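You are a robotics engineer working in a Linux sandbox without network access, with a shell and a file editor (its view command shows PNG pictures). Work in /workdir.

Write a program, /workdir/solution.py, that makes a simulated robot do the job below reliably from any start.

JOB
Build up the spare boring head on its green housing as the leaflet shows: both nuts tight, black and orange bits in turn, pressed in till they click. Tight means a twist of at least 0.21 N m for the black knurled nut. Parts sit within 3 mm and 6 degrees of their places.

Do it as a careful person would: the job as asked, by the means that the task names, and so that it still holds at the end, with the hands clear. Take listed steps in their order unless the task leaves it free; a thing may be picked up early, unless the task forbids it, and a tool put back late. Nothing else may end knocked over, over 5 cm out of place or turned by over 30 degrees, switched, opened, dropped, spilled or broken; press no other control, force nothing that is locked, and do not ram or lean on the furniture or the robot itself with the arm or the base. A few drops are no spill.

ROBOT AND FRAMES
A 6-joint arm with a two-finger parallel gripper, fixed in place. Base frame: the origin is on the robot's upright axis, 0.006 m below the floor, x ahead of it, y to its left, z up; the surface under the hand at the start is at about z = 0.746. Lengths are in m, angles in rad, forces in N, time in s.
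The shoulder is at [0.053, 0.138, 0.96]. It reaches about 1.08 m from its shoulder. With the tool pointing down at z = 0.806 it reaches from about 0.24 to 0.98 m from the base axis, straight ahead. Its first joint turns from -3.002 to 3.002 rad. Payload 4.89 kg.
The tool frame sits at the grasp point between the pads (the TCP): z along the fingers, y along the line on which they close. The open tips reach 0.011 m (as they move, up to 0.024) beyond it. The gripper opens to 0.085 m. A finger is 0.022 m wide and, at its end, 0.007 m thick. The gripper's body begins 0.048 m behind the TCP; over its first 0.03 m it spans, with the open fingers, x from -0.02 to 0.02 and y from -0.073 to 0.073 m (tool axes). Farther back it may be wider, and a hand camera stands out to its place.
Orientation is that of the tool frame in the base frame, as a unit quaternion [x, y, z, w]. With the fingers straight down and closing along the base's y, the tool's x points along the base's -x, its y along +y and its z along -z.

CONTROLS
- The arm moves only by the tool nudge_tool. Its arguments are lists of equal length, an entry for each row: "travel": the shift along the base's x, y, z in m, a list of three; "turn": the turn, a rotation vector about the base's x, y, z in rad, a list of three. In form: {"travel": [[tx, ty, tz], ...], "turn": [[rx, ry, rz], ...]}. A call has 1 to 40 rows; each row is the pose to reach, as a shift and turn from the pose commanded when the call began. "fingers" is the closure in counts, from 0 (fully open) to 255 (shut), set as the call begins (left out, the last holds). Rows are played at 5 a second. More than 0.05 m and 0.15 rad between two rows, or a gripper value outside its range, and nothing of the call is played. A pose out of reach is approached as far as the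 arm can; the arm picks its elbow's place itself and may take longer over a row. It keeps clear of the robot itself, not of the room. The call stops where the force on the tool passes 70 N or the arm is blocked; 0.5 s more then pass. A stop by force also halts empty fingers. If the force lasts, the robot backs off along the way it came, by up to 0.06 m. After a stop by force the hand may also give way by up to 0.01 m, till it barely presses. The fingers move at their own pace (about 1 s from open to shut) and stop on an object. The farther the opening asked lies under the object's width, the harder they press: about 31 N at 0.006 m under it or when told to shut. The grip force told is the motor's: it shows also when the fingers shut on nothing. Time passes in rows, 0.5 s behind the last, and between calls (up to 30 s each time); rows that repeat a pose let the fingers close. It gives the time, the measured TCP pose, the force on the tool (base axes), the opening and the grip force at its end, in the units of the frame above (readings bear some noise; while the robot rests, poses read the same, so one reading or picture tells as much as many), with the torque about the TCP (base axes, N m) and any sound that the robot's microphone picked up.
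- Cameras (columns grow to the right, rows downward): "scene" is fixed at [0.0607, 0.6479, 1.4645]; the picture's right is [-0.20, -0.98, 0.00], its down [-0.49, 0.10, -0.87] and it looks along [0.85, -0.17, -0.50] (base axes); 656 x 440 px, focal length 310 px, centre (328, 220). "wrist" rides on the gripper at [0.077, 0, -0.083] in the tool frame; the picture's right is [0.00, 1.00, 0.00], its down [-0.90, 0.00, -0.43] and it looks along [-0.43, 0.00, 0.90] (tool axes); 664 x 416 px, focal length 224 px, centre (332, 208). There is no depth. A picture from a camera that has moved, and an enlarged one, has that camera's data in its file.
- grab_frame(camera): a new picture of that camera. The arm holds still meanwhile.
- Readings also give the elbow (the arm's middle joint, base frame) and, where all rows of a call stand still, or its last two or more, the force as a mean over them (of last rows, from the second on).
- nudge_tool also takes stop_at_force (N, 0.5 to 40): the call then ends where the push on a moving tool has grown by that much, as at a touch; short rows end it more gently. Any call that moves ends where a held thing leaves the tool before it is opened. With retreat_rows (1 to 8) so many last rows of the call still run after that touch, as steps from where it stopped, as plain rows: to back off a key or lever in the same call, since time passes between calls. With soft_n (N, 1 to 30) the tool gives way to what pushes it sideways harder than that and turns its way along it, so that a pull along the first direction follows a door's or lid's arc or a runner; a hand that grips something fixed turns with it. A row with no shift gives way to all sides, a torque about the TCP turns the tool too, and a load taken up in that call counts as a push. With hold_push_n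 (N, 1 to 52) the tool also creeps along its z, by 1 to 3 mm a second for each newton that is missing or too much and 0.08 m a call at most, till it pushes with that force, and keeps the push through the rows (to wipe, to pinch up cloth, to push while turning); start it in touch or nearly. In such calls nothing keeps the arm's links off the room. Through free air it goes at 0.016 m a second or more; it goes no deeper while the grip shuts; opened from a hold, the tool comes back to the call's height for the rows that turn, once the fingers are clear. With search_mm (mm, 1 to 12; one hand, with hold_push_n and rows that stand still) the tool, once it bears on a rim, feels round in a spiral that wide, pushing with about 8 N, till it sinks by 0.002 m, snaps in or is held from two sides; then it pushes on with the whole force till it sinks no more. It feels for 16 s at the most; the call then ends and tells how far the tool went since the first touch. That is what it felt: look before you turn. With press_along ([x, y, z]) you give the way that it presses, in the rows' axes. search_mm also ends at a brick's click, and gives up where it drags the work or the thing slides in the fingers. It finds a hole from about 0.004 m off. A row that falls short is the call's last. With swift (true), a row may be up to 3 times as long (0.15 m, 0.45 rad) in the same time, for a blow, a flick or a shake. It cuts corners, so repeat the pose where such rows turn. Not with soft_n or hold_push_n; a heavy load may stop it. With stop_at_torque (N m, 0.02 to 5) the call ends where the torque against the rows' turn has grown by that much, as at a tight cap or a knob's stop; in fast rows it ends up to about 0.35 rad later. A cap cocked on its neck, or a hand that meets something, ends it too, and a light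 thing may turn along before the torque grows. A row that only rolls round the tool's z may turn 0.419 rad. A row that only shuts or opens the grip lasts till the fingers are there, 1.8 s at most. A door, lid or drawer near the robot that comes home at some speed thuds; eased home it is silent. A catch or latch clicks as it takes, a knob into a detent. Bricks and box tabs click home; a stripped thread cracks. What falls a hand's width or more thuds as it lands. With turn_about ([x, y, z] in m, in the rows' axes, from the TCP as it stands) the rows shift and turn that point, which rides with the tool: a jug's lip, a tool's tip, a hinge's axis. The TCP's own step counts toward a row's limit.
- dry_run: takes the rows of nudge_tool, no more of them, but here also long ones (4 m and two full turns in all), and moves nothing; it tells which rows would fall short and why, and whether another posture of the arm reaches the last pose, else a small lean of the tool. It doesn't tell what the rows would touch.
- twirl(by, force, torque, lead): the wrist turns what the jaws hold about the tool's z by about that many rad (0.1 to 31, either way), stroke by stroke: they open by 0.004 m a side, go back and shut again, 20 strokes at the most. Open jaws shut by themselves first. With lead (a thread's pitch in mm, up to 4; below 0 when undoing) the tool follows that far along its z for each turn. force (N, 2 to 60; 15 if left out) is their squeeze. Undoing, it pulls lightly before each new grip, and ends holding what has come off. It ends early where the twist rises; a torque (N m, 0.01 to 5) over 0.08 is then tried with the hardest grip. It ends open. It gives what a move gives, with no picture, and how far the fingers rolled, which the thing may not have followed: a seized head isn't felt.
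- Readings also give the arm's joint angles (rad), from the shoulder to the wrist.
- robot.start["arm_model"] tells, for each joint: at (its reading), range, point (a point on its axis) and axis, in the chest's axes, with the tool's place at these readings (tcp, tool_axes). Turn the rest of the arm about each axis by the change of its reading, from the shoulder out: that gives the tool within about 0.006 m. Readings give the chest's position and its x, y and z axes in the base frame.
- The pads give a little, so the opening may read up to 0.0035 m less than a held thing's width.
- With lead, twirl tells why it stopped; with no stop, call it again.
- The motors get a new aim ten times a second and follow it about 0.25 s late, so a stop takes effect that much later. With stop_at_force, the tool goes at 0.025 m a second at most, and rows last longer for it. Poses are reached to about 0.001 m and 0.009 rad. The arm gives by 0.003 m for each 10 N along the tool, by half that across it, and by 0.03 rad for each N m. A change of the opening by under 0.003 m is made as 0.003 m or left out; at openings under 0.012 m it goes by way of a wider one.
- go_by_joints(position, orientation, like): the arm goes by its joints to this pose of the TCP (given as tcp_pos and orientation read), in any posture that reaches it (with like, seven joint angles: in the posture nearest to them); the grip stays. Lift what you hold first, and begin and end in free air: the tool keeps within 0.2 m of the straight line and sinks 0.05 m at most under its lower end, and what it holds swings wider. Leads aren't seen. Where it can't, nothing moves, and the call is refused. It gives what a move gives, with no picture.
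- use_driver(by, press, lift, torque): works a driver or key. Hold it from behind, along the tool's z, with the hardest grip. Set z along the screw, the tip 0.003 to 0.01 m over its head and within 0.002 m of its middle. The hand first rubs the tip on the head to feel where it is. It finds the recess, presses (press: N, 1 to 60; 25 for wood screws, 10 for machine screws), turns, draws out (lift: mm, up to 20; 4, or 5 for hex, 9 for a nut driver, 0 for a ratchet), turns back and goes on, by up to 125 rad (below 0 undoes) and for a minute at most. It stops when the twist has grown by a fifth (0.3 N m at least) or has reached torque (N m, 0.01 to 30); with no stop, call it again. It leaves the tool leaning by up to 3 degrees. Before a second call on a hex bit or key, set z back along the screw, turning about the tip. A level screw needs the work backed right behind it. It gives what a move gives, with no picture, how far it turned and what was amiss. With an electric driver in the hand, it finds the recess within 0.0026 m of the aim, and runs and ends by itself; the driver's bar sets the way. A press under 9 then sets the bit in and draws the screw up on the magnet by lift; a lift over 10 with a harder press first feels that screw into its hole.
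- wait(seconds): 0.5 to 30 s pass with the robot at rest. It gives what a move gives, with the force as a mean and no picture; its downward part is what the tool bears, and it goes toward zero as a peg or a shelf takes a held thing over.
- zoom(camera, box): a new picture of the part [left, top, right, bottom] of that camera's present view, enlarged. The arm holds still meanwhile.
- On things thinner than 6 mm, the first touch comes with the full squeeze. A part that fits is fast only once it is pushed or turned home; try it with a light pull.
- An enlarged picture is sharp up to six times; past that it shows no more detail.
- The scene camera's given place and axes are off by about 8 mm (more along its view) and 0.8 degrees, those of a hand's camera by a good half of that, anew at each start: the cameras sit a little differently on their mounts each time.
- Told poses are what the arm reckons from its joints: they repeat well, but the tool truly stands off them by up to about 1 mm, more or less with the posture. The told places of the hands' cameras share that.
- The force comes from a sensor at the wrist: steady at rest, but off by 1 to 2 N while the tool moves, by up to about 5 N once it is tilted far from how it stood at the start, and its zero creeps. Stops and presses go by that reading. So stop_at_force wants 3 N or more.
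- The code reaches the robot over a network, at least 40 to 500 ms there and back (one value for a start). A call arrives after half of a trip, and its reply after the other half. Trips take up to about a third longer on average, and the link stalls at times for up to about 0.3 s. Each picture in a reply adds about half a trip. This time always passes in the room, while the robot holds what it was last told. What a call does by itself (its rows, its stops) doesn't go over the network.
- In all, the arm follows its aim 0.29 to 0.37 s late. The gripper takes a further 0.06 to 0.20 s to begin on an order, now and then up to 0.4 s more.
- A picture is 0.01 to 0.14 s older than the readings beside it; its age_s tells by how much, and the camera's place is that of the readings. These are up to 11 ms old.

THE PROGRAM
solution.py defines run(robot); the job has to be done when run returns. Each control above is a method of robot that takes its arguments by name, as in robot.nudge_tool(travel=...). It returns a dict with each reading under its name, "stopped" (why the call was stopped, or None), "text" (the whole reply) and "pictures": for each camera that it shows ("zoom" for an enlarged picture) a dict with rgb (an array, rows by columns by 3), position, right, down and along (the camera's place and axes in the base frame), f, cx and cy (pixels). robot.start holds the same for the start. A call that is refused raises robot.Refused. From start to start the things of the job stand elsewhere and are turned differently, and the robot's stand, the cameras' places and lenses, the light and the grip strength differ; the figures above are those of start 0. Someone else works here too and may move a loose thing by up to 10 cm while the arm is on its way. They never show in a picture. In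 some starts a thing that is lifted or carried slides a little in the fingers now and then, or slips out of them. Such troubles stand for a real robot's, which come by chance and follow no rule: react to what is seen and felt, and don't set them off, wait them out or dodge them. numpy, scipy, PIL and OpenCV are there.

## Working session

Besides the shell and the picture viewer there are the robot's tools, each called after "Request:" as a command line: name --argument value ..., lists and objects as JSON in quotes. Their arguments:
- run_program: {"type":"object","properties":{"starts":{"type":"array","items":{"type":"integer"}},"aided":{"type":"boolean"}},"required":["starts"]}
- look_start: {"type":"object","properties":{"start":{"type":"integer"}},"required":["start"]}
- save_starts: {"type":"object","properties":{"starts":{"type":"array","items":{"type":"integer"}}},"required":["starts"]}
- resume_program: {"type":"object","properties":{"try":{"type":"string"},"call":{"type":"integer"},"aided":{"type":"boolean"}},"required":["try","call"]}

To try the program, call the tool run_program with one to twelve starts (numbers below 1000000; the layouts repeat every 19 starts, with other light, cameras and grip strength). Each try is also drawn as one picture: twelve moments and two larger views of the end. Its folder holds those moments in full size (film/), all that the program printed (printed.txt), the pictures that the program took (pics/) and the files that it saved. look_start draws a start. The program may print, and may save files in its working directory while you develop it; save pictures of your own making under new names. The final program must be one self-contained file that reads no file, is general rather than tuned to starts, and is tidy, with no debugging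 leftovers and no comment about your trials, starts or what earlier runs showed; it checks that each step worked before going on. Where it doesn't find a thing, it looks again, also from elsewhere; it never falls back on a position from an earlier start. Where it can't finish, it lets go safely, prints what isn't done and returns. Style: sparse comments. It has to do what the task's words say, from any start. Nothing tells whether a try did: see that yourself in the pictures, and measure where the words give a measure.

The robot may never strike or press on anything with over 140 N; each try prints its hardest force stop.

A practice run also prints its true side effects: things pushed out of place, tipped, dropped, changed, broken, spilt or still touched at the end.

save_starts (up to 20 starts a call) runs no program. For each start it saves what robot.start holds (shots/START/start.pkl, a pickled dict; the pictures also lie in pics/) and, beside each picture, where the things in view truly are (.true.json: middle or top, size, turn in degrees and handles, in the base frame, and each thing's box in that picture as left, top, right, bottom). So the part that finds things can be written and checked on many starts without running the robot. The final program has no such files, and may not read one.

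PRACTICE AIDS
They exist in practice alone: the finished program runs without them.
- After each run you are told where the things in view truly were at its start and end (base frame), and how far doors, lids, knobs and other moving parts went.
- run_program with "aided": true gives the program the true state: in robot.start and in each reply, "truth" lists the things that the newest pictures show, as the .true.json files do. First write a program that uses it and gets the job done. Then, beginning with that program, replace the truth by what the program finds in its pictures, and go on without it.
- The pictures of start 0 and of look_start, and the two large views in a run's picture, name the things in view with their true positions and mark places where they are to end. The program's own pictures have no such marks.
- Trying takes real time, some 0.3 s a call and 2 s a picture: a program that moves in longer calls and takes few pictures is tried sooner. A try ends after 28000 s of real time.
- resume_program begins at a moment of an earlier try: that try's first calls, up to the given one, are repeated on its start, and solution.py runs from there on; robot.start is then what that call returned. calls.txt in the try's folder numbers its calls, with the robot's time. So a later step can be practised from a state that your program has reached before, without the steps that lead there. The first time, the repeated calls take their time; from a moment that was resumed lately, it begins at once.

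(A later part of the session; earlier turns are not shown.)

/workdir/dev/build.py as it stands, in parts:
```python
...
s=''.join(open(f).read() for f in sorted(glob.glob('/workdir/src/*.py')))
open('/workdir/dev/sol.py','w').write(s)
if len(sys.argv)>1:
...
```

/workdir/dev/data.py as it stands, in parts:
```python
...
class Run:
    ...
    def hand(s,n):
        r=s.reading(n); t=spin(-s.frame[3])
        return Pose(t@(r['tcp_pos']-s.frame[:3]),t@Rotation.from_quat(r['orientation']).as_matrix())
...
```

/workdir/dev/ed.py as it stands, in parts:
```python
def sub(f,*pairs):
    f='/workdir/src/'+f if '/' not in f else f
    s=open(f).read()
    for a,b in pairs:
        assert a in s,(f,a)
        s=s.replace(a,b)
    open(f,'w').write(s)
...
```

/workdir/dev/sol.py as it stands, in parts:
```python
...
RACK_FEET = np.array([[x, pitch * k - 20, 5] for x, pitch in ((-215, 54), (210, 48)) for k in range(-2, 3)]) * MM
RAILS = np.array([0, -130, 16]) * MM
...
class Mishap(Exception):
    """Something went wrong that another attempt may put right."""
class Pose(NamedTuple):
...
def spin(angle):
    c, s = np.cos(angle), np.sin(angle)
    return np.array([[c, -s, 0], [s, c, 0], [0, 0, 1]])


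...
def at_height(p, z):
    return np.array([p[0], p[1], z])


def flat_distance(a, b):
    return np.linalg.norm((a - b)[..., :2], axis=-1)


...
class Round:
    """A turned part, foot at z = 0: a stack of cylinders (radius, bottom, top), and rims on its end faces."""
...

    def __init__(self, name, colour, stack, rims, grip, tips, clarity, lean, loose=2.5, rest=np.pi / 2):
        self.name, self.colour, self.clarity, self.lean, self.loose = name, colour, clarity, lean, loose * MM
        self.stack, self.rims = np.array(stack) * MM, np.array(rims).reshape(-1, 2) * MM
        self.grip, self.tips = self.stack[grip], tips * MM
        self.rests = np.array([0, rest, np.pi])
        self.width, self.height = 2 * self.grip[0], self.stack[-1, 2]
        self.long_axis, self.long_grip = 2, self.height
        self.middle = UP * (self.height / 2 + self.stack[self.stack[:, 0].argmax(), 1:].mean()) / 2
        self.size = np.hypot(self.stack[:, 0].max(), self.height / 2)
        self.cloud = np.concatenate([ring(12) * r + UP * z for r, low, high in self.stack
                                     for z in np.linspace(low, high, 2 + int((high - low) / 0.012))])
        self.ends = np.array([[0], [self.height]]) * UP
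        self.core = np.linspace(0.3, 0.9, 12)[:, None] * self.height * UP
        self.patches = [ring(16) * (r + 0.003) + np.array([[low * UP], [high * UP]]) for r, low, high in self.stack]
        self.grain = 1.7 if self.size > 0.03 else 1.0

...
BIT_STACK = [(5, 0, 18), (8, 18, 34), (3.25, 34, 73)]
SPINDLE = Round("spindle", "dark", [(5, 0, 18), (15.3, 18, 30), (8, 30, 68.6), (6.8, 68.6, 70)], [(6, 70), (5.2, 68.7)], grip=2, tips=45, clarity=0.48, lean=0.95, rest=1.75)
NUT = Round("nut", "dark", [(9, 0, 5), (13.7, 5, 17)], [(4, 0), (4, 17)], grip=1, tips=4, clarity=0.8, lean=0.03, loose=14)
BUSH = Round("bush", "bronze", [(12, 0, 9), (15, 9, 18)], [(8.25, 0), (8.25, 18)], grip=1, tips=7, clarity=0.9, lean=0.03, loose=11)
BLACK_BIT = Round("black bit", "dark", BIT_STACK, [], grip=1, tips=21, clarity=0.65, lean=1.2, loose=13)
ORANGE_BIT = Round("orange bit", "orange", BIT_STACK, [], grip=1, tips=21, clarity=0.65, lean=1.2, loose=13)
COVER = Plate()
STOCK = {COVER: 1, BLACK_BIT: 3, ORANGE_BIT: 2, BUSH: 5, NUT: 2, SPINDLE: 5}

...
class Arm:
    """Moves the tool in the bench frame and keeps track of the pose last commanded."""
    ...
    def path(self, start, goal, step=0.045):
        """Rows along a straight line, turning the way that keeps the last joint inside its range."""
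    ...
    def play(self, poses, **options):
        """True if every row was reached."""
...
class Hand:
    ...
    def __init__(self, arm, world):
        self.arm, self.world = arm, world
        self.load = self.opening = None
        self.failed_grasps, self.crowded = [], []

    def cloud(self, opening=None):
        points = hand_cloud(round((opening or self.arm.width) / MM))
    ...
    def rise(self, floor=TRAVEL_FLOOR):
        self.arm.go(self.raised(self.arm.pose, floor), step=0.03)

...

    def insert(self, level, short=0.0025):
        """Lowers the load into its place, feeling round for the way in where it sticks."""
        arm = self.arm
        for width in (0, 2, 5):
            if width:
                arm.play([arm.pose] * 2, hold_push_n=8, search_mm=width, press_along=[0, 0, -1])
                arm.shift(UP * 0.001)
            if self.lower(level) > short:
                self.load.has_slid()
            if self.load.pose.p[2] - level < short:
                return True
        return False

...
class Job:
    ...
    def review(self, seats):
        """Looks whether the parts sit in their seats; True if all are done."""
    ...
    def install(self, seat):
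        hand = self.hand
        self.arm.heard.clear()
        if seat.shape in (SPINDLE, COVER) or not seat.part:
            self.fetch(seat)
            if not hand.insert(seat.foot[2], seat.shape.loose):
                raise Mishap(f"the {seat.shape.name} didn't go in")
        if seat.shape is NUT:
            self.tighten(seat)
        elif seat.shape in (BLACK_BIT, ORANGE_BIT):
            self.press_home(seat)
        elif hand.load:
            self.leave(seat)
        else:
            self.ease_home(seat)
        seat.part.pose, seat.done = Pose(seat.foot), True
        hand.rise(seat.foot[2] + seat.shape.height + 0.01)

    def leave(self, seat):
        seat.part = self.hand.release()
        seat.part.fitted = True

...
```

View /workdir/a.png

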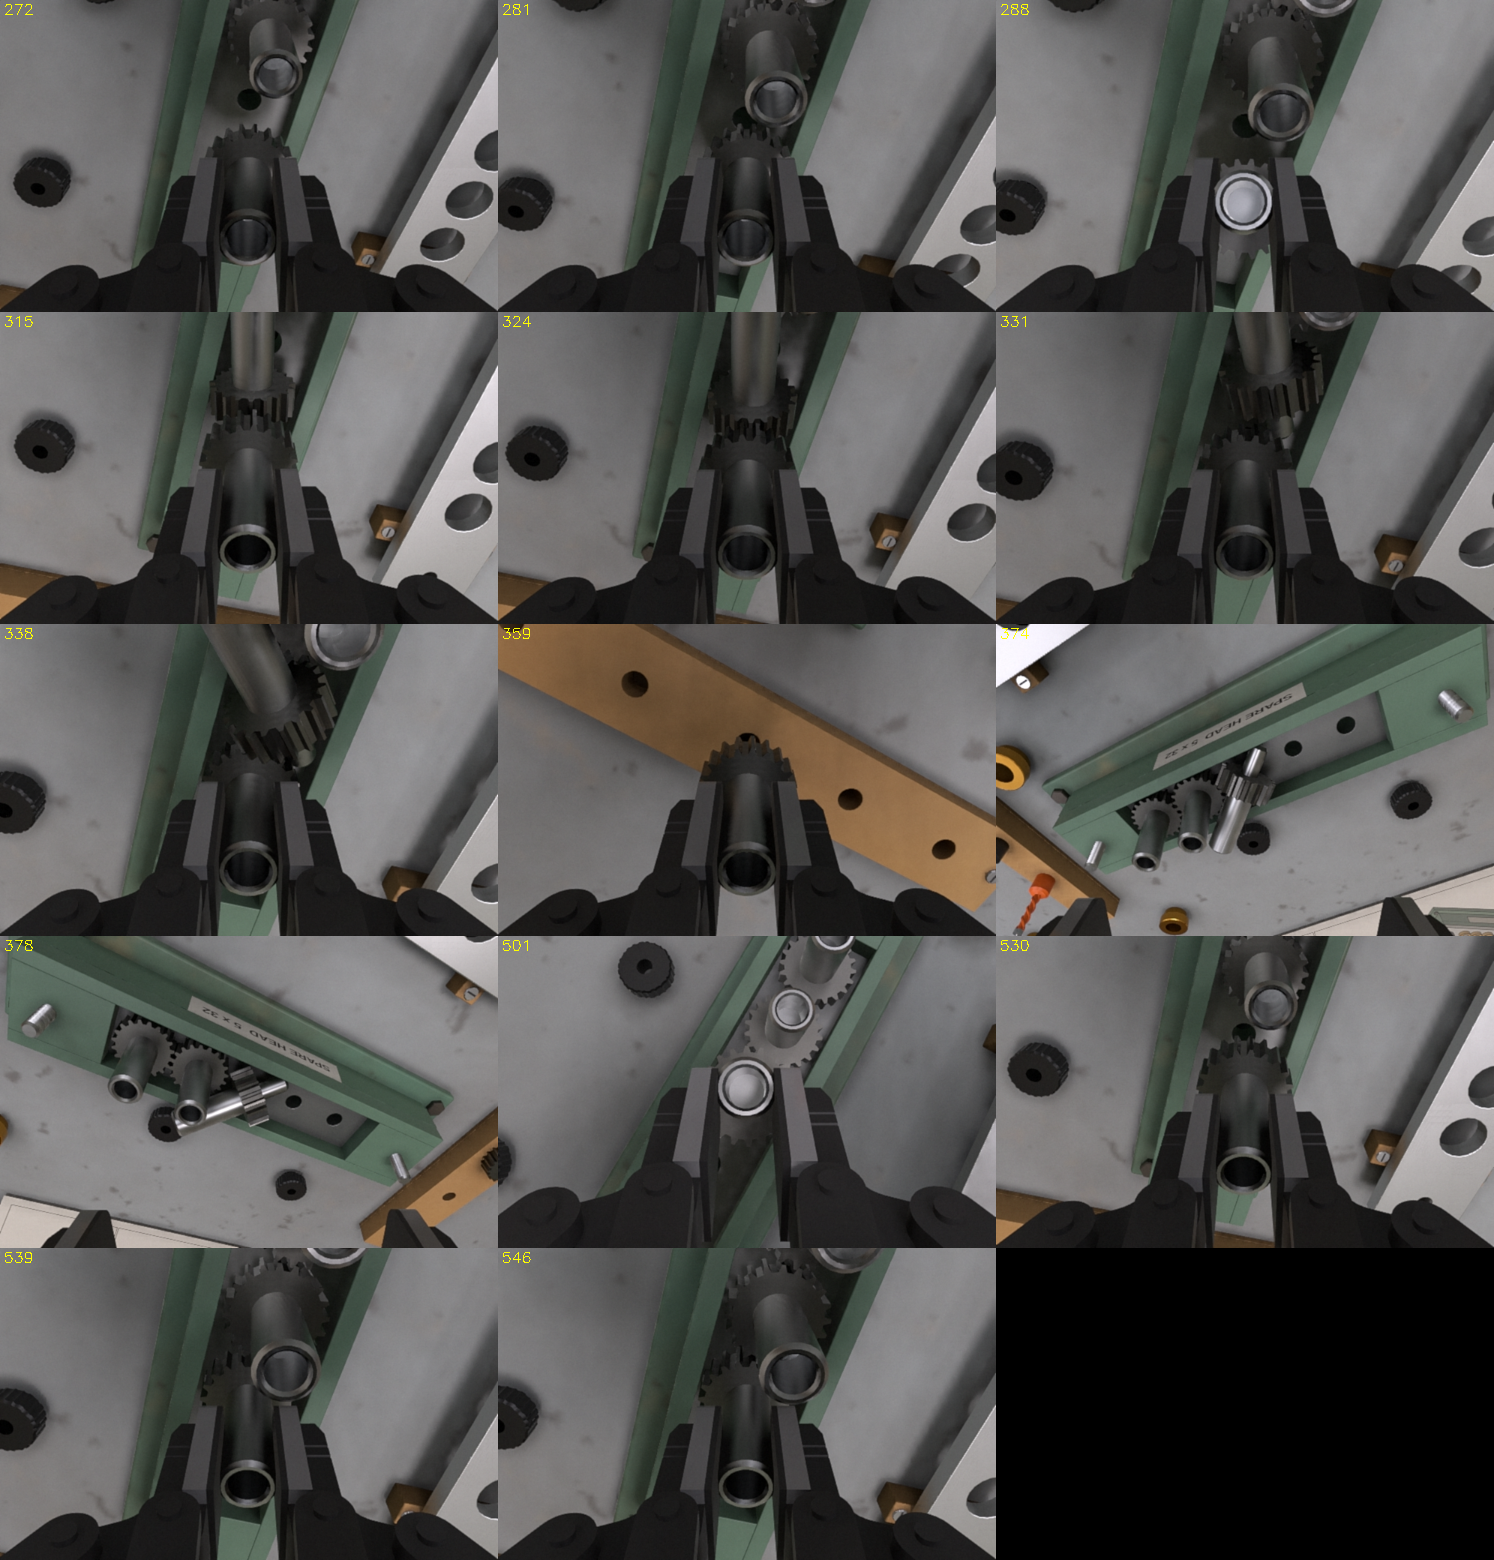

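```bash
cd /workdir && cat src/45_world.py src/60_eyes.py
```

```text
def edge_distance(points):
    return -box_distance(points[..., :2], *WORK_AREA)


@dataclass(eq=False)
class Part:
    shape: object
    pose: Pose
    fitted: bool = False
    guessed: bool = False

    @property
    def middle(self):
        return self.pose.apply(self.shape.middle)

    @property
    def stands(self):
        """Whether it rests square on one of its ends."""
        return np.sin(self.pose.tilt) < 0.003 / self.shape.size

    def square_up(self):
        low = self.pose.apply(self.shape.ends)[:, 2].min()
        level = min((0, RACK_FEET[0, 2], RAILS[2]), key=lambda z: abs(z - low))
        pose = Pose(at_height(self.middle, level if abs(level - low) < 0.002 else low),
                    spin(np.arctan2(self.pose.R[1, 0], self.pose.R[0, 0])))
        self.pose = pose if self.pose.tilt < 1 or self.shape is COVER else pose @ Pose(UP * self.shape.height, DOWN)


class World:
    """What is known to stand on the bench."""
    SLOPE = np.array([0, np.cos(1.1), np.sin(1.1)])

    def __init__(self):
        self.parts = []
        self.leaflet = Pose(np.array([0, 0.17, 0]))

    def distance(self, points, without=(), limit=0.03):
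        """The distance of each point from the nearest thing, up to the limit."""
        flat = points.reshape(-1, 3)
        sheet = self.leaflet.local(flat)
        leaflet = np.max([abs(sheet[:, 0]) - 0.215, sheet @ np.cross(EX, self.SLOPE), sheet[:, 2] - 0.27], 0)
        backdrop = np.minimum(0.42 - flat[:, 1], np.maximum(flat[:, 0] + 0.53, 0.19 - flat[:, 1]))
        nearest = np.minimum(np.minimum(backdrop, leaflet), limit)
        low = np.flatnonzero(flat[:, 2] < 0.15 + limit)
        if len(low):
            near = flat[low]
            least, most = near.min(0) - limit, near.max(0) + limit
            found = [nearest[low]]
            found += [box_distance(near, *block)
                      for block in BLOCKS[np.all((BLOCKS[:, 0] < most) & (BLOCKS[:, 1] > least), 1)]]
            found += [part.shape.distance(part.pose.local(near)) for part in self.parts
                      if part not in without and box_distance(part.middle, least, most) < 1.2 * part.shape.size]
            nearest[low] = np.min(found, 0)
        return nearest.reshape(points.shape[:-1])

    def has_room(self, shape, pose):
        points = pose.apply(shape.cloud)
        return (points[:, 2].min() > -0.003 and np.percentile(self.distance(points), 35) > -0.002
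                and self.distance(pose.apply(shape.core)).min() > -0.001)

    def find_leaflet(self, views):
        """Finds the foot of the leaflet by the step from the grey bench to its warm white."""
        foot = span(0.2, 0.025)[:, None] * EX
        side = np.arange(0.01, 0.1, 0.02)[:, None] * self.SLOPE
        edge = np.concatenate([foot, side - 0.21 * EX, side + 0.21 * EX])
        inward = np.concatenate([self.SLOPE + 0 * foot, EX + 0 * side, -EX + 0 * side]) * 0.003
        places = grid(span(0.18, 0.005), span(0.09, 0.003) + 0.21).reshape(-1, 1, 3)
        views = [view for view in views if view.shows(places).mean() > 0.3]
        best = -np.inf
        for yaw in span(0.3, 0.015):
            R, score = spin(yaw), 0.0
            for view in views:
                paper = view.chroma[..., 0] - view.chroma[..., 1] + 0.3 * cv2.dilate(view.grey, None)
                inside, outside = (places + (edge + k * inward) @ R.T for k in (1, -1))
                step = np.clip(view.sample(paper, inside) - view.sample(paper, outside), -0.12, 0.12)
                score += (step * view.shows(inside) * view.shows(outside)).sum(1)
            if np.max(score) > best:
                best, self.leaflet = np.max(score), Pose(places[np.argmax(score), 0], R)

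    def spots(self, colour, views, count):
        """Places in free space at which the pictures agree on a patch of this colour."""
        low, high = WORK_AREA
        points = grid(np.arange(low[0], high[0], 0.004), np.arange(low[1], high[1], 0.004), (0.014, 0.03, 0.05, 0.07, 0.095))
        total, seen = np.zeros((2,) + points.shape[:3])
        for view in views:
            scale = view.f / view.eye[2]
            unexplained = view.colours[colour] * view.without(self.parts).free
            view.blank(unexplained, self.leaflet.apply(np.array(
                [x * EX + s * self.SLOPE for x in (-0.21, 0.21) for s in (0.035, 0.2)])))
            patch = blur(unexplained, 0.006 * scale) - 0.7 * blur(unexplained, 0.016 * scale)
            free = view.shows(points)
            total += np.sqrt(np.clip(view.sample(patch, points), 0, None)) * free
            seen += free
        value = total / (seen + 0.3) * (seen > 1)
        value[value > 0.15] *= self.distance(points[value > 0.15]) > 0.005
        level, value = value.argmax(2), value.max(2)
        i, j = np.nonzero((value == ndimage.maximum_filter(value, 7)) & (value > 0.15))
        return points[i, j, level[i, j]][np.argsort(-value[i, j])[:count]]


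def best_views(views, point, count=4):
    showing = [view for view in views if view.shows(point + ring(8) * 0.01).mean() > 0.6]
    return sorted(showing, key=lambda view: -view.scale(point))[:count]


def rate(shape, pose, views):
    """The match of the outline, cut down where a part that isn't bare metal lacks its colour."""
    colour = 1 if shape in (SPINDLE, COVER) else min(0.3 + 1.5 * tint(shape, pose, views), 1)
    return match(shape, pose, views, 0.0005 if shape is SPINDLE else 0.0003)[0] * colour


def fit_standing(shape, views, foot, reach, R=np.eye(3)):
    shifts = grid(span(reach, 0.002), span(reach, 0.002)).reshape(-1, 3)
    pose = Pose(foot + shifts[match(shape, Pose(foot, R), views, 0.0008, shifts).argmax()], R)
    pose = refine(shape, pose, views, FREE[[0, 1, 5]] if shape is COVER else SLIDING, (2, 1.2, 0.8, 0.5))
    return rate(shape, pose, views), pose


def fit_seated(shape, views, foot):
    """Fits a part in its seat or over it; the cover may also hang askew on a stud."""
    shifts = grid(span(0.001, 0.0005), span(0.001, 0.0005), np.arange(-0.003, 0.04, 0.0005)).reshape(-1, 3)
    pose = Pose(foot + shifts[match(shape, Pose(foot), views, shifts=shifts).argmax()])
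    poses = [refine(shape, pose, views, FREE if shape is COVER else FREE[:3], (0.8, 0.5, 0.5))]
    if shape is COVER and rate(shape, poses[0], views) < 0.6:
        shifts = grid(span(0.0045, 0.0015), span(0.0045, 0.0015), np.arange(0.006, 0.042, 0.002)).reshape(-1, 3)
        for R in rot(grid([0], span(0.09, 0.09), span(0.02, 0.02)).reshape(-1, 3)):
            pose = Pose(foot + shifts[match(shape, Pose(foot, R), views, 0.0008, shifts).argmax()], R)
            poses.append(refine(shape, pose, views, FREE))
    return max(((rate(shape, pose, views), pose) for pose in poses), key=first)


def fit_anyhow(shape, views, spot, world):
    """Tries the part in every direction round the spot, then again round the best fits."""
    def centred(middle, R):
        return Pose(middle - R @ shape.middle, R)

    def finished(pose):
        score, pose = polish(shape, pose, views)
        return score - (not world.has_room(shape, pose)), pose

    shifts = grid(span(0.0105, 0.0035), span(0.0105, 0.0035), span(0.016, 0.004)).reshape(-1, 3)
    guesses = []
    for R in shape.attitudes:
        pose = centred(spot, R)
        pose = pose.shifted(UP * max(0.016 - pose.apply(shape.cloud)[:, 2].min(), 0))
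        scores = match(shape, pose, views, shape.grain * MM, shifts)
        guesses.append((scores.max(), pose.shifted(shifts[scores.argmax()])))
    reaches = shape.grain * np.array([2.3, 1.8, 1.8, 1.2, 1.2, 0.7])
    fits = [finished(refine(shape, pose, views, FREE, reaches)) for pose in distinct(shape, guesses, 20)]
    fits += [finished(centred(pose.apply(shape.middle), pose.R @ turn))
             for pose in distinct(shape, fits, 2) for turn in rot(ring(6) * 0.003 / shape.size)]
    return max(fits, key=first)


def distinct(shape, fits, count):
    """The best poses that point different ways."""
    axis, poses = shape.long_axis, []
    for _, pose in sorted(fits, key=first, reverse=True):
        if len(poses) < count and all(pose.R[:, axis] @ other.R[:, axis] < np.cos(0.008 / shape.size) for other in poses):
            poses.append(pose)
    return poses


def polish(shape, pose, views):
    """Frees a nearly right pose from highlights, which pull harder than a faint outline."""
    shifts = grid(span(0.0032, 0.0008), span(0.0032, 0.0008), span(0.0045, 0.0015)).reshape(-1, 3)
    for _ in range(2):
        pose = pose.shifted(shifts[match(shape, pose, views, shifts=shifts).argmax()])
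        pose = refine(shape, pose, views, FREE, (0.8, 0.8, 0.5, 0.5))
    return rate(shape, pose, views), pose


class Eyes:
    """Finds the fixture and keeps the stock of parts up to date."""

    def __init__(self, arm, world, hand):
        self.arm, self.world, self.hand = arm, world, hand
        self.false_leads = []

    def look(self, target, radius, distance, yaw=np.pi / 2, pitch=0.0, ahead=0.01):
        """A picture of the target from as near the wanted direction as the arm manages."""
        if self.arm.width < 0.08:
            self.arm.set_fingers(FULLY_OPEN)
        changes = product(span(2.8, 0.35), span(0.75, 0.15))
        for turn, nod in sorted(changes, key=lambda change: 0.6 * abs(change[0]) + abs(change[1])):
            R = tool(yaw + turn, pitch + nod)
            pose = self.hand.raised(Pose(target - R @ (ahead, 0, distance), R), TRAVEL_FLOOR)
            if self.arm.posture(pose)[0] and self.hand.clearance([pose]) > 0.012 and self.hand.travel(pose):
                return self.arm.close_up(target, radius)
        return None

    def locate_fixture(self):
        arm = self.arm
        all_round = span(np.pi, 0.052)
        for shift in ((0, 0, 0.1), (-0.1, 0.15, 0), (0.1, -0.3, 0), (0, 0.15, 0)):
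            score, frame = find_fixture(arm.view("scene"), all_round)
            if score < 0.45:
                score, frame = find_fixture(arm.view(), all_round)
            if score > 0.45:
                break
            arm.shift(np.array(shift))
        else:
            raise GiveUp("the green housing wasn't found")
        arm.frame = frame
        arm.go(Pose(np.array([0, -0.04, 0.3]), tool(np.pi / 2)), fingers=0)
        _, arm.frame = find_fixture(arm.view().place(np.zeros(4), arm.mount), frame[3] + span(0.16, 0.02))

    def calibrate(self):
        """Sees the bores from all round, to fix both the bench frame and the camera's seat on the hand."""
        arm, sightings = self.arm, []

        def misfit(x):
            errors = [(view.place(x[:4], x[4:]).on_level(pixels, holes[:, 2]) - holes)[:, :2].ravel() / MM
                      for view, holes, pixels in sightings]
            return np.concatenate(errors + [15 * x[4:], [15 * (x[2] - ROUGH_BENCH_Z)]])

        def sight(view, shifts, yaws):
            rims = [fit_hole(view, guess, BORE_RADIUS) for guess in match_holes(view, BORES, BORE_RADIUS, shifts, yaws)]
            found = [k for k, rim in enumerate(rims) if rim is not None]
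            if len(found) >= 3:
                sightings.append((view, BORES[found], view.project(np.array([rims[k] for k in found]))))
                x = least_squares(misfit, np.r_[arm.frame, arm.mount], loss="soft_l1", f_scale=0.3, x_scale=MM).x
                arm.frame, arm.mount = x[:4], x[4:]

        far = grid(span(0.04, 0.002), span(0.03, 0.002), span(0.04, 0.008)), span(0.06, 0.02)
        near = grid(span(0.012, 0.001), span(0.012, 0.001)), [0]
        sight(arm.close_up(BORES[2], 0.09), *far)
        for along, yaw, pitch, distance, ahead in CALIBRATION_LOOKS:
            view = self.look(BORES[2] + EX * along, 0.075, distance, np.radians(yaw), pitch, ahead)
            if view:
                sight(view, *(near if sightings else far))
        if len(sightings) < 6 or np.median(abs(misfit(np.r_[arm.frame, arm.mount]))) > 0.35:
            raise GiveUp("the housing's bores couldn't be measured")

    def survey(self, targets):
        views = [self.look(np.array([x, y, 0]), 0.195, 0.26, ahead=0.04) for x, y, *_ in targets]
        return [view for view in views if view]

    def missing(self, shape):
        return STOCK[shape] - sum(part.shape is shape for part in self.world.parts)

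    def doubt(self, shape, pose):
        """How often a close look has failed to find the part there."""
        return sum(other is shape and flat_distance(middle, pose.apply(shape.middle)) < 0.025
                   for other, middle in self.false_leads)

    def unexplained(self, views):
        return [view.without(self.world.parts) for view in views]

    def take_stock(self, views):
        """Forgets loose parts that the pictures no longer show, and notes those that stand upright."""
        world = self.world
        for part in [part for part in world.parts if not part.fitted]:
            near = best_views(views, part.middle)
            if len(near) > 1 and rate(part.shape, refine(part.shape, part.pose, near, SLIDING, (1, 1)), near) < 0.55:
                world.parts.remove(part)
        for shape in filter(self.missing, STOCK):
            feet = [RAILS] if shape is COVER else [] if shape in (NUT, BUSH) else list(RACK_FEET)
            reaches = [0.002] * len(feet)
            if shape in (SPINDLE, NUT, BUSH):
                feet += [at_height(spot, 0) for spot in world.spots(shape.colour, views, 35)]
            masked = self.unexplained(views)
            sights = [best_views(masked, foot + shape.middle) for foot in feet]
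            fits = [fit_standing(shape, near, foot, reach)
                    for foot, near, reach in zip(feet, sights, reaches + [0.012] * 35) if len(near) > 1]
            for score, pose in sorted(fits, key=first, reverse=True):
                if score > SURE + 0.05 * self.doubt(shape, pose) and self.missing(shape) and world.has_room(shape, pose):
                    world.parts.append(Part(shape, pose))

    def inspect(self, shape, middle):
        """Fits a part that may lie in any way, from close pictures round it; gives its pose, or None."""
        outward = np.arctan2(*(middle - self.arm.shoulder)[1::-1])
        views = [self.look(middle, shape.size * 0.7 + 0.035, 0.1 + shape.size / 2, outward + turn, -0.1)
                 for turn in (-1.5, 0, 1.5)]
        views = self.unexplained([view for view in views if view])
        if len(views) > 1:
            score, pose = fit_anyhow(shape, views, middle, self.world)
            if score < SURE:
                score, pose = max((score, pose), fit_anyhow(shape, views, pose.apply(shape.middle), self.world), key=first)
            if score > (SURE if shape is SPINDLE else 0.58):
                return pose
        self.false_leads.append((shape, middle))
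        return None

    def refind(self, part):
        self.world.parts.remove(part)
        pose = self.inspect(part.shape, part.middle)
        if not pose:
            raise Mishap(f"the {part.shape.name} is no longer where it was")
        part.pose, part.guessed = pose, False
        self.world.parts.append(part)

    def confirm(self, part):
        """A last look from just over the part; gives its pose, or None if it isn't as expected."""
        shape, pose = part.shape, part.pose
        views = [self.arm.close_up(part.middle, min(shape.size + 0.025, 0.1))]
        if not part.stands:
            return pose if rate(shape, refine(shape, pose, views, SLIDING, (1, 1)), views) > 0.38 else None
        ways = [pose, pose @ Pose(UP * shape.height, DOWN)] if shape in (NUT, BUSH) else [pose]
        fits = [fit_standing(shape, views, way.p, 0.008, way.R) for way in ways]
        # An upturned part shows the edges of an upright one and more, so a near tie goes to it
        score, pose = max(fits, key=lambda fit: fit[0] * (1.33 if fit[1].tilt > 1 else 1))
        return pose if score > 0.6 else None

    def hunt(self, shape, views):
        """Looks for parts that have fallen over or lie on something."""
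        masked = self.unexplained(views)
        sights = [(spot, best_views(masked, spot, 3)) for spot in self.world.spots(shape.colour, views, 10)]
        fits = [fit_anyhow(shape, near, spot, self.world) for spot, near in sights if len(near) > 1]
        leads = [(score - 0.02 * rank - 0.15 * self.doubt(shape, pose), pose)
                 for rank, (score, pose) in enumerate(fits) if score > 0.35]
        for _, pose in sorted(leads, key=first, reverse=True)[:2 + self.missing(shape)]:
            if self.missing(shape) and self.world.has_room(shape, pose):
                pose = self.inspect(shape, pose.apply(shape.middle))
                self.world.parts += [Part(shape, pose)] if pose else []

    def search(self, views):
        self.take_stock(views)
        for shape in filter(self.missing, STOCK):
            self.hunt(shape, views)

    def search_near(self, place):
        targets = [np.clip(place[:2] + offset, (-0.36, -0.1), (0.3, 0.16))
                   for offset in ((-0.09, -0.04), (0, 0.07), (0.09, -0.04))]
        self.search(self.survey(targets))
        if any(map(self.missing, STOCK)):
            self.search(self.survey(SURVEY))

    def heights(self, seats):
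        """For each seat, the pose of the part that stands in it or just over it, or None."""
        poses = []
        for group in [[seat] for seat in seats] if seats[0].shape is NUT else [seats]:
            middles = np.array([seat.foot + seat.shape.middle for seat in group])
            radius = 0.4 * np.ptp(middles[:, 0]) + 0.7 * group[0].shape.size + 0.015
            views = [self.look(middles.mean(0), radius, 0.13, yaw, -0.3) for yaw in (1.1, 2.04)]
            views = [view for view in views if view]
            if not views:
                raise GiveUp("the housing can't be seen")
            for seat in group:
                score, pose = fit_seated(seat.shape, views, seat.foot)
                poses.append(pose if score > 0.42 else None)
        return poses
```

```bash
cd /workdir && cat src/20_geom.py src/30_view.py src/35_fit.py; grep -h "likeness" runs/0{16,17,18,19,20,21,22,23,24,25}_*/dbg.txt | awk '{m=$5; b=int(m*20); h[b]++} END{for(k=-4;k<=20;k++) printf "%.2f:%d ", k/20, h[k]; print ""}'
```

```text
class GiveUp(Exception):
    pass


class Mishap(Exception):
    """Something went wrong that another attempt may put right."""


class Pose(NamedTuple):
    p: np.ndarray
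    R: np.ndarray = np.eye(3)

    def apply(self, points):
        return points @ self.R.T + self.p

    def local(self, points):
        return (points - self.p) @ self.R

    def shifted(self, by):
        return Pose(self.p + by, self.R)

    def inverse(self):
        return Pose(-self.p @ self.R, self.R.T)

    def __matmul__(self, other):
        return Pose(self.apply(other.p), self.R @ other.R)

    @property
    def tilt(self):
        return np.arccos(np.clip(self.R[2, 2], -1, 1))

    @property
    def heading(self):
        return np.arctan2(self.R[1, 2], self.R[0, 2])

    def unrolled(self):
        return Pose(self.p, spin(self.heading) @ rot(EY * self.tilt))


class Poses(NamedTuple):
    """Many poses at once."""
    p: np.ndarray
    R: np.ndarray

    @staticmethod
    def of(poses):
        return Poses(*map(np.array, zip(*poses)))

    def apply(self, points):
        return points @ self.R.swapaxes(1, 2) + self.p[:, None]

    def some(self, which):
        return Poses(self.p[which], self.R[which])

    def resemble(self, pose):
        return (abs(self.p - pose.p).max(1) < 0.02) & (abs(self.R - pose.R).max((1, 2)) < 0.2)


def dot(a, b):
    return (a * b).sum(-1)


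def wrap(angle):
    return (angle + np.pi) % (2 * np.pi) - np.pi


def unit(v):
    return v / np.maximum(np.linalg.norm(v, axis=-1, keepdims=True), 1e-12)


def rot(vector):
    return Rotation.from_rotvec(vector).as_matrix()


def spin(angle):
    c, s = np.cos(angle), np.sin(angle)
    return np.array([[c, -s, 0], [s, c, 0], [0, 0, 1]])


def rotvec(matrix):
    return Rotation.from_matrix(matrix).as_rotvec()


def swing(a, b):
    """The shortest turn that takes direction a to direction b, as a rotation vector."""
    normal = np.cross(a, b)
    return unit(normal) * np.arctan2(np.linalg.norm(normal), a @ b)


def pointing(axis):
    return rot(swing(UP, unit(axis + 1e-9)))


@lru_cache(maxsize=None)
def ring(n):
    angle = (np.arange(n) + 0.5)[:, None] * 2 * np.pi / n
    return np.cos(angle) * EX + np.sin(angle) * EY


def span(half, step):
    return np.arange(-round(half / step), round(half / step) + 1) * step


def grid(xs, ys, zs=(0.0,)):
    return np.stack(np.meshgrid(xs, ys, zs, indexing="ij"), -1)


def at_height(p, z):
    return np.array([p[0], p[1], z])


def flat_distance(a, b):
    return np.linalg.norm((a - b)[..., :2], axis=-1)


def tool(yaw, pitch=0.0):
    return spin(yaw) @ rot(EY * pitch) @ DOWN


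def first(items):
    return items[0]


class View:
    """A picture with its camera placed in the bench frame."""

    def __init__(self, picture, frame, mount=np.zeros(6)):
        self.picture = picture
        self.rgb = picture["rgb"]
        self.f = picture["f"]
        self.centre = np.array([picture["cx"], picture["cy"]]) - 0.5
        left, _, right = np.linalg.svd(np.array([picture[k] for k in ("right", "down", "along")]).T)
        self.told_axes = left @ right
        self.free = np.pad(np.ones(np.array(self.rgb.shape[:2]) - 6, np.float32), 3)
        self.edge_maps = {}
        self.place(frame, mount)

    def place(self, frame, mount):
        turn = spin(-frame[3])
        self.eye = turn @ (self.picture["position"] + self.told_axes @ mount[:3] - frame[:3])
        self.axes = turn @ self.told_axes @ rot(mount[3:])
        return self

    def project(self, points):
        q = (points - self.eye) @ self.axes
        return q[..., :2] / np.maximum(q[..., 2:], 1e-4) * self.f + self.centre

    def rays(self, pixels):
        n = (pixels - self.centre) / self.f
        return unit(np.concatenate([n, np.ones_like(n[..., :1])], -1)) @ self.axes.T

    def on_level(self, pixels, z):
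        rays = self.rays(pixels)
        return self.eye + rays * ((z - self.eye[2]) / rays[..., 2])[..., None]

    def scale(self, point):
        return self.f / max((point - self.eye) @ self.axes[:, 2], 0.02)

    def hide_fingers(self, hand, width):
        for side in (1, -1):
            corners = [[(x, side * y, z) for x in (-half, half) for y in (inner - 0.001, outer + 0.003)]
                       for z, inner, outer, half in finger_sections(width) + (0.001, 0, 0, 0.002)]
            for k in range(len(corners) - 1):
                self.blank(self.free, hand.apply(np.array(corners[k:k + 2])))
        return self

    def without(self, parts):
        """The same view with these parts masked, so that their edges aren't taken for another's."""
        view = copy(self)
        view.free = self.free.copy()
        for part in parts:
            for patch in part.shape.patches:
                self.blank(view.free, part.pose.apply(patch))
        return view

    def blank(self, image, points):
        pixels = np.clip(self.project(points).reshape(-1, 2), -9999, 9999).astype(np.int32)
        cv2.fillConvexPoly(image, cv2.convexHull(pixels), 0)

    def shows(self, points):
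        return self.sample(self.free, points) > 0.5

    @staticmethod
    def read(image, pixels):
        flat = np.clip(pixels.reshape(-1, 2), -9, 9999).astype(np.float32)
        padded = np.pad(flat, ((0, -len(flat) % 256), (0, 0))).reshape(-1, 256, 2)
        values = cv2.remap(image, padded, None, cv2.INTER_LINEAR)
        return values.reshape(-1, *image.shape[2:])[:len(flat)].reshape(pixels.shape[:-1] + image.shape[2:])

    def sample(self, image, points):
        return self.read(image, self.project(points))

    @property
    def log(self):
        return np.log(self.rgb.astype(np.float32) + 12)

    @cached_property
    def root(self):
        return np.sqrt(self.rgb.astype(np.float32) + 8)

    @cached_property
    def grey(self):
        return self.log.mean(2)

    @cached_property
    def chroma(self):
        return blur(self.log[..., ::2] - self.log[..., 1:2], 1.0)

    @cached_property
    def colours(self):
        """How well each pixel fits each of the parts' colours, judged against the grey bench."""
        plain = (np.linalg.norm(self.chroma, axis=2) < 0.2) & (self.free > 0)
        plain &= self.grey >= (np.percentile(self.grey[plain], 70) - 0.6 if plain.any() else 0)
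        weight = plain.astype(np.float32) + 1e-3
        red, blue = np.moveaxis(self.chroma - np.average(self.chroma.reshape(-1, 2), 0, weight.ravel()), 2, 0)
        bench = cv2.blur(self.grey * weight, (181, 181)) / cv2.blur(weight, (181, 181))
        yellow_glare = ramp(self.rgb[..., :2].min(2), 230.0, 245.0) * ramp(-self.chroma[..., 1], 0.02, 0.08)
        return {"dark": ramp(bench - blur(self.grey, 1), 0.1, 0.6) * ramp(np.hypot(red, blue), 0.3, 0.15) * ramp(red, -0.2, -0.08),
                "bronze": np.maximum(ramp(-blue - 1.3 * red, 0.16, 0.3) * ramp(red, -0.1, -0.03), yellow_glare),
                "orange": ramp(red + 0.3 * blue, 0.3, 0.5),
                "holed": ramp(cv2.morphologyEx(self.grey, cv2.MORPH_CLOSE, np.ones((41, 41))) - self.grey, 0.15, 0.5)}

    def edges(self, sigma):
        """Edge directions as doubled angles, of length one on a clear edge and near zero on plain ground."""
        sigma = 1.4 ** max(round(np.log(sigma) / np.log(1.4)), 0)
        if sigma not in self.edge_maps:
            smooth = blur(self.root, sigma)
            dx, dy = (cv2.Sobel(smooth, -1, k, 1 - k, scale=sigma / 8) for k in (1, 0))
            xx, xy, yy = (cv2.transform(a * b, np.ones((1, 3))) for a, b in ((dx, dx), (dx, dy), (dy, dy)))
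            floor = 6 * np.median((xx + yy)[::4, ::4]) + 0.01
            self.edge_maps[sigma] = np.dstack([xx - yy, 2 * xy]) / (xx + yy + floor)[..., None]
        return self.edge_maps[sigma]


def ramp(values, zero, one):
    return np.clip((values - zero) / (one - zero), 0, 1).astype(np.float32)


def blur(image, sigma):
    return cv2.GaussianBlur(image, (0, 0), sigma)


def find_fixture(view, yaws):
    """Matches the green housing between its two wooden racks; gives a score and a frame."""
    cell = 0.006
    x, y, _ = np.moveaxis(grid(span(0.27, cell), span(0.15, cell) - 0.02)[:, :, 0], -1, 0)
    template = np.zeros(x.shape + (2,), np.float32)
    template[(abs(x) < 0.15) & (abs(y) < 0.04)] = -0.36, -0.24
    template[(abs(x) < 0.08) & (abs(y) < 0.016)] = -0.15, -0.1
    template[(abs(x + 0.215) < 0.022) & (abs(y + 0.02) < 0.142)] = 0.24, -0.5
    template[(abs(x - 0.21) < 0.014) & (abs(y + 0.02) < 0.118)] = 0.24, -0.5
    template = blur(template, 1.2)
    cells = grid(span(0.66, cell), span(0.66, cell))[:, :, 0]
    middle = np.array([0.5, 0.25, ROUGH_BENCH_Z + 0.022])
    best = -1.0, None
    for yaw in yaws:
        points = middle + cells @ spin(yaw).T
        plan = view.sample(view.chroma, points)
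        plan[::2, ::2] += 0.05
        match = cv2.matchTemplate(plan, template, cv2.TM_CCOEFF_NORMED)
        i, j = np.unravel_index(match.argmax(), match.shape)
        if match[i, j] > best[0]:
            origin = points[i + x.shape[0] // 2, j + x.shape[1] // 2] + spin(yaw) @ EY * 0.02
            best = match[i, j], np.array([origin[0], origin[1], ROUGH_BENCH_Z, yaw])
    return best


def match_holes(view, holes, radius, shifts, yaws):
    """Shifts and turns a pattern of dark holes onto the picture; gives the moved holes."""
    size = radius * view.scale(holes.mean(0))
    closed = cv2.morphologyEx(blur(view.grey, 0.25 * size), cv2.MORPH_CLOSE,
                              cv2.getStructuringElement(cv2.MORPH_ELLIPSE, (int(3 * size) | 1,) * 2))
    blob = blur(view.grey, 1.3 * size) - blur(view.grey, 0.55 * size)
    dark = np.sqrt(np.clip(np.minimum(blob, closed - blur(view.grey, 0.55 * size)), 0, None))
    best = -1.0, None
    for yaw in yaws:
        moved = (holes - holes.mean(0)) @ spin(yaw).T + holes.mean(0) + shifts.reshape(-1, 1, 3)
        score = view.sample(dark, moved).mean(1)
        if score.max() > best[0]:
            best = score.max(), moved[score.argmax()]
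    return best[1]


def fit_hole(view, centre, radius, reach=0.003):
    """The middle of a hole near the given place, or None if no clean rim of that size is there."""
    spokes = ring(48)
    design = np.c_[spokes[:, :2], np.ones(48)]
    rows, size = np.arange(48), radius
    for half in (reach, 0.0015, 0.001):
        steps = np.linspace(-half, half, 41)
        points = centre + spokes[:, None] * (size + steps)[:, None]
        if not view.shows(points).all():
            return None
        slope = ndimage.gaussian_filter1d(view.sample(view.rgb.mean(2, np.float32), points), 2.5, axis=1, order=1)
        peak = np.clip(slope.argmax(1), 1, 39)
        before, top, after = (slope[rows, peak + k] for k in (-1, 0, 1))
        fraction = np.clip(0.5 * (before - after) / np.minimum(before - 2 * top + after, -1e-6), -1, 1)
        offsets = steps[peak] + fraction * half / 20
        weights = np.ones(48)
        for _ in range(8):
            change = np.linalg.lstsq(design * weights[:, None], offsets * weights, rcond=None)[0]
            misfit = offsets - design @ change
            scatter = max(1.5 * np.median(abs(misfit)), 3e-5)
            weights = 1 / (1 + (misfit / scatter / 2) ** 2)
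        centre, size = centre + at_height(change, 0), size + change[2]
    return centre if scatter < 0.25 * MM and abs(size - radius) < 0.4 * MM + 0.08 * radius else None


SLIDING = np.eye(6)[:2]
FREE = np.eye(6)


def seen_outline(shape, pose, view):
    """The outline's points, their pixels and the edges' normals in the picture."""
    points, tangents = shape.outline(pose.local(view.eye))
    points = pose.apply(points)
    pixels = view.project(points)
    along = unit(view.project(points + 1e-4 * tangents @ pose.R.T) - pixels)
    return points, pixels, along[:, ::-1] * (1, -1)


def match(shape, pose, views, grain=0.0003, shifts=np.zeros((1, 3))):
    """How well the outline lies on edges of the pictures (about 1 for a true pose), for each shift."""
    middle = pose.apply(shape.middle)
    total, seen = 0.0, 0.0
    for view in views:
        _, pixels, normals = seen_outline(shape, pose, view)
        nx, ny = normals.T
        centre = view.project(middle)
        growth = 1 / (1 + shifts @ view.axes[:, 2] * view.scale(middle) / view.f)
        moved = view.project(middle + shifts)[:, None] + (pixels - centre) * growth[:, None, None]
        free = view.read(view.free, moved)
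        edges = view.read(view.edges(grain * view.scale(middle)), moved)
        total += ((edges[..., 0] * (nx ** 2 - ny ** 2) + edges[..., 1] * 2 * nx * ny) * free).mean(1)
        seen += free.mean(1)
    return total / np.maximum(seen, 0.25 + 0.35 * len(views)) / shape.clarity


def tint(shape, pose, views):
    """The share of the part's skin that has its colour."""
    total, seen = 0.0, 1e-6
    for view in views:
        points = pose.apply(shape.skin(pose.local(view.eye)))
        free = view.shows(points)
        total, seen = total + view.sample(view.colours[shape.colour], points) @ free, seen + free.sum()
    return total / seen


def refine(shape, pose, views, freedom, reaches=(3, 2, 1.2, 0.8, 0.5, 0.5)):
    """Pulls the outline onto the nearest edges. The rows of freedom are the allowed shifts and turns."""
    steps = np.linspace(-1.5, 1.5, 25)
    twists = freedom * np.repeat([1, 1 / shape.size], 3)
    for reach in reaches:
        middle = pose.apply(shape.middle)
        rows, offsets, weights = [], [], []
        for view in views:
            points, pixels, normals = seen_outline(shape, pose, view)
            scale = view.scale(middle)
            half = max(reach * MM * scale, 2)
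            profile = view.read(view.root, pixels[:, None] + normals[:, None] * steps[:, None] * half)
            slope = ndimage.gaussian_filter1d(profile, max(1.0, 6 / half), axis=1, order=1)
            pull = (slope ** 2).sum(-1) * np.exp(-1.5 * steps ** 2) + 1e-9
            offsets.append(pull ** 2 @ steps / (pull ** 2).sum(1) * half / scale)
            weights.append(view.read(view.free, pixels) * pull.max(1) / (pull.max(1) + 0.01) * reach * MM * scale / half)
            moved = points + 1e-5 * (twists[:, None, :3] + np.cross(twists[:, None, 3:], points - middle))
            rows.append(((view.project(moved) - pixels) * normals).sum(-1).T / scale / 1e-5)
        rows, offsets, weights = map(np.concatenate, (rows, offsets, weights))
        change = np.zeros(len(twists))
        for tolerance in (1.0, 0.5, 0.3, 0.3):
            w = weights / (1 + ((offsets - rows @ change) / (tolerance * reach * MM)) ** 2)
            change = np.linalg.solve(rows.T * w @ rows + 0.02 * np.eye(len(twists)), rows.T @ (w * offsets))
        twist = change @ twists
        R = rot(twist[3:]) @ pose.R
        pose = Pose(middle + twist[:3] - R @ shape.middle, R)
    return pose

-0.20:0 -0.15:0 -0.10:1 -0.05:0 0.00:0 0.05:0 0.10:1 0.15:0 0.20:2 0.25:2 0.30:11 0.35:15 0.40:17 0.45:30 0.50:40 0.55:82 0.60:105 0.65:149 0.70:161 0.75:153 0.80:86 0.85:33 0.90:56 0.95:2 1.00:0 
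```

```bash
cd /workdir && cat > /tmp/e.py <<'E'
import sys; sys.path.insert(0,'/workdir/dev')
from ed import *
sub('src/45_world.py',
('''        level = min((0, RACK_FEET[0, 2], RAILS[2]), key=lambda z: abs(z - low))
        pose = Pose(at_height(self.middle, level if abs(level - low) < 0.002 else low),
                    spin(np.arctan2(self.pose.R[1, 0], self.pose.R[0, 0])))
''','''        racked = flat_distance(RACK_FEET, self.middle).min() < 0.006
        level = RACK_FEET[0, 2] if racked else min((0, RAILS[2]), key=lambda z: abs(z - low))
        if abs(level - low) < (0.008 if racked or self.guessed else 0.002):
            low = level
        pose = Pose(at_height(self.middle, low), spin(np.arctan2(self.pose.R[1, 0], self.pose.R[0, 0])))
'''))
sub('src/25_shapes.py',
('lean, loose=2.5, rest=np.pi / 2):','lean, loose, rest=np.pi / 2):'),
('''SPINDLE = Round("spindle", "dark", [(5, 0, 18), (15.3, 18, 30), (8, 30, 68.6), (6.8, 68.6, 70)], [(6, 70), (5.2, 68.7)], grip=2, tips=45, clarity=0.48, lean=0.95, rest=1.75)
NUT = Round("nut", "dark", [(9, 0, 5), (13.7, 5, 17)], [(4, 0), (4, 17)], grip=1, tips=4, clarity=0.8, lean=0.03, loose=14)
BUSH = Round("bush", "bronze", [(12, 0, 9), (15, 9, 18)], [(8.25, 0), (8.25, 18)], grip=1, tips=7, clarity=0.9, lean=0.03, loose=11)
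''','''SPINDLE = Round("spindle", "dark", [(5, 0, 18), (15.3, 18, 30), (8, 30, 68.6), (6.8, 68.6, 70)], [(6, 70), (5.2, 68.7)],
                grip=2, tips=45, clarity=0.48, lean=0.95, loose=6, rest=1.75)
NUT = Round("nut", "dark", [(9, 0, 5), (13.7, 5, 17)], [(4, 0), (4, 17)],
            grip=1, tips=4, clarity=0.8, lean=0.03, loose=14)
BUSH = Round("bush", "bronze", [(12, 0, 9), (15, 9, 18)], [(8.25, 0), (8.25, 18)],
             grip=1, tips=7, clarity=0.9, lean=0.03, loose=11)
'''))
sub('src/50_hand.py',
('''    def insert(self, level, short=0.0025):''','''    def insert(self, level, short):'''),
('''            if width:
                arm.play([arm.pose] * 2, hold_push_n=8''','''            self.groped = width > 0
            if self.groped:
                arm.play([arm.pose] * 2, hold_push_n=8'''),
('''        self.failed_grasps, self.crowded = [], []
''','''        self.failed_grasps, self.crowded = [], []
        self.groped = False
'''))
sub('src/70_job.py',
('''        hand.rise(seat.foot[2] + seat.shape.height + 0.01)

    def leave''','''        hand.rise(seat.foot[2] + seat.shape.height + 0.01)
        if hand.groped and not self.review([seat]):
            raise Mishap(f"the {seat.shape.name} doesn't sit right")

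    def leave'''))
sub('src/40_arm.py',
('''    @property
    def force(self):
        return spin(-self.frame[3]) @ self.reply.get("mean force", self.reply["ft_force"])

''',''))
E
cat dev/ed.py; python3 /tmp/e.py; grep -n "\.force" -r src dev/*.py | grep -v sol.py; cat dev/trace.py; cat dev/build.py
```

```text
def sub(f,*pairs):
    f='/workdir/src/'+f if '/' not in f else f
    s=open(f).read()
    for a,b in pairs:
        assert a in s,(f,a)
        s=s.replace(a,b)
    open(f,'w').write(s)
def between(f,a,b,new):
    f='/workdir/src/'+f if '/' not in f else f
    s=open(f).read(); i=s.index(a); j=s.index(b,i+1) if b else len(s)
    open(f,'w').write(s[:i]+new+s[j:])
dev/trace.py:32:_trace(Hand, 'lower', lambda s, r, level, force=6: (force, 'left %.1f' % (r * 1000), np.round(s.load.pose.p * 1000, 1), np.round(s.arm.force, 1)))
def _trace(cls, name, show=None, pre=None):
    f = getattr(cls, name)
    def g(self, *a, **k):
        if pre: dbg('>', name, *pre(self, *a, **k))
        r = f(self, *a, **k)
        if show: dbg(name, *show(self, r, *a, **k))
        return r
    setattr(cls, name, g)
def _hp(p):
    if p is None: return 'None'
    l, y = lean_and_yaw(p.R)
    return '(%s yaw %.0f slant %.0f)' % (np.round(p.p * 1000, 1), np.degrees(y), np.degrees(np.linalg.norm(l)))
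def _stock(e):
    _REC.note('world', parts=[(p.shape.name, tuple(p.pose), p.fitted) for p in e.world.parts], leaflet=tuple(e.world.leaflet))
    return [{s.name: e.missing(s) for s in STOCK if e.missing(s)}]
def _cal(s, r): _REC.note('cal', frame=s.arm.frame, mount=s.arm.mount); return s.arm.frame, s.arm.mount * 1000
_trace(Eyes, 'calibrate', _cal)
_trace(Eyes, 'take_stock', lambda s, r, v: ['missing'] + _stock(s))
_trace(Eyes, 'inspect', lambda s, r, sh, m: (sh.name, m, round(_ANY[-1], 2), r or 'nothing', *_stock(s)))
_trace(Eyes, 'heights', lambda s, r, seats: [None if p is None else np.round((p.p - q.foot) * 1000, 1) for p, q in zip(r, seats)] + [np.round(_RATES[-len(seats):], 2)])
def _pk(s, p, **k): _stock(s.eyes); return p.shape.name, p.pose
_trace(Job, 'pick', pre=_pk)
def _tk(s, r, p, g):
    _REC.note('take', shape=p.shape.name, pose=tuple(p.pose), grip=tuple(s.load.grip))
    return round(_RATES[-1], 2), np.round(p.pose.p * 1000, 1), _hp(g), 'clear', round(s.clearance([g], s.opening) * 1000, 1), 'w', s.arm.width, 'grip', np.round(s.load.grip.p * 1000, 1), 'lean %.0f' % np.degrees(s.load.lean)
_trace(Hand, 'take', _tk)
def _sl(s, r):
    (a, _), (b, g) = r
    return ('%.2f %.2f' % (a, b), len(s.marks)) + (('SLID', np.round((g.p - s.grip.p) * 1000, 1), round(np.degrees(rotvec(g.R @ s.grip.R.T)[1]), 1)) if b > max(a + .1, .2) else ())
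_trace(Load, 'likeness', _sl)
_trace(Hand, 'settle', lambda s, r, g, pt: (_hp(g), np.round((s.arm.measured.apply(pt) - g.apply(pt)) * 1000, 1)))
_trace(Hand, 'lower', lambda s, r, level, force=6: (force, 'left %.1f' % (r * 1000), np.round(s.load.pose.p * 1000, 1), np.round(s.arm.force, 1)))
_trace(Hand, 'park', lambda s, r: (r.pose,))
_trace(Job, 'bears_twist', lambda s, r: (r, [(e[2]['ft_torque'][2], e[2]['joint angles'][-1]) for e in _REC.events[-8:] if e[0] != 'note']))
_trace(Job, 'recover', pre=lambda s, seats: ('MISHAP', _WHY[-1], _hp(s.arm.pose), s.arm.width))
_WHY = ['']
Mishap.__init__ = lambda s, why: _WHY.append(why)
_trace(Eyes, 'confirm', lambda s, r, p: (r, np.round(_RATES[-2:], 2)))
_trace(Job, 'ease_home', lambda s, r, seat: ([round((e[2]['tcp_pos'][2] - s.arm.frame[2]) * 1000, 1) for e in _REC.events[-9:] if e[0] != 'note'],))
_RATES = []
_rate = rate
def rate(*a):
    _RATES.append(float(_rate(*a))); return _RATES[-1]
_ANY = [0]
_fit_anyhow = fit_anyhow
def fit_anyhow(*a):
    r = _fit_anyhow(*a); _ANY.append(float(r[0])); return r
_trace(Hand, 'leave_edge', pre=lambda s: (s.load.shape.name, np.round(s.load.pose.p * 1000, 1)))
import glob,sys
s=''.join(open(f).read() for f in sorted(glob.glob('/workdir/src/*.py')))
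open('/workdir/dev/sol.py','w').write(s)
if len(sys.argv)>1:
    for f in sys.argv[1:]:
        if f!='final': s+='\n\n'+open(f).read()
    open('/workdir/solution.py','w').write(s)
```

```bash
cd /workdir && cat >> dev/trace.py <<'E'
Arm.force = property(lambda s: spin(-s.frame[3]) @ s.reply.get("mean force", s.reply["ft_force"]))
E
time python3 dev/t18.py 2>&1 | tail -20; python3 dev/build.py dev/rec.py dev/trace.py dev/drop3.py
```

```text
Traceback (most recent call last):
  File "/workdir/dev/t18.py", line 33, in <module>
    try: do(j,seat)
         ~~^^^^^^^^
  File "/workdir/dev/t18.py", line 27, in do
    j.seek(seat); j.fetch(seat); j.hand.insert(seat.foot[2]+seat.short); j.leave(seat); seat.part.pose=Pose(seat.foot); j.hand.rise(seat.foot[2]+seat.shape.height+.01)
                                 ~~~~~~~~~~~~~^^^^^^^^^^^^^^^^^^^^^^^^^
TypeError: Hand.insert() missing 1 required positional argument: 'short'
real	0m1.884s
user	0m2.427s
sys	0m0.180s
```

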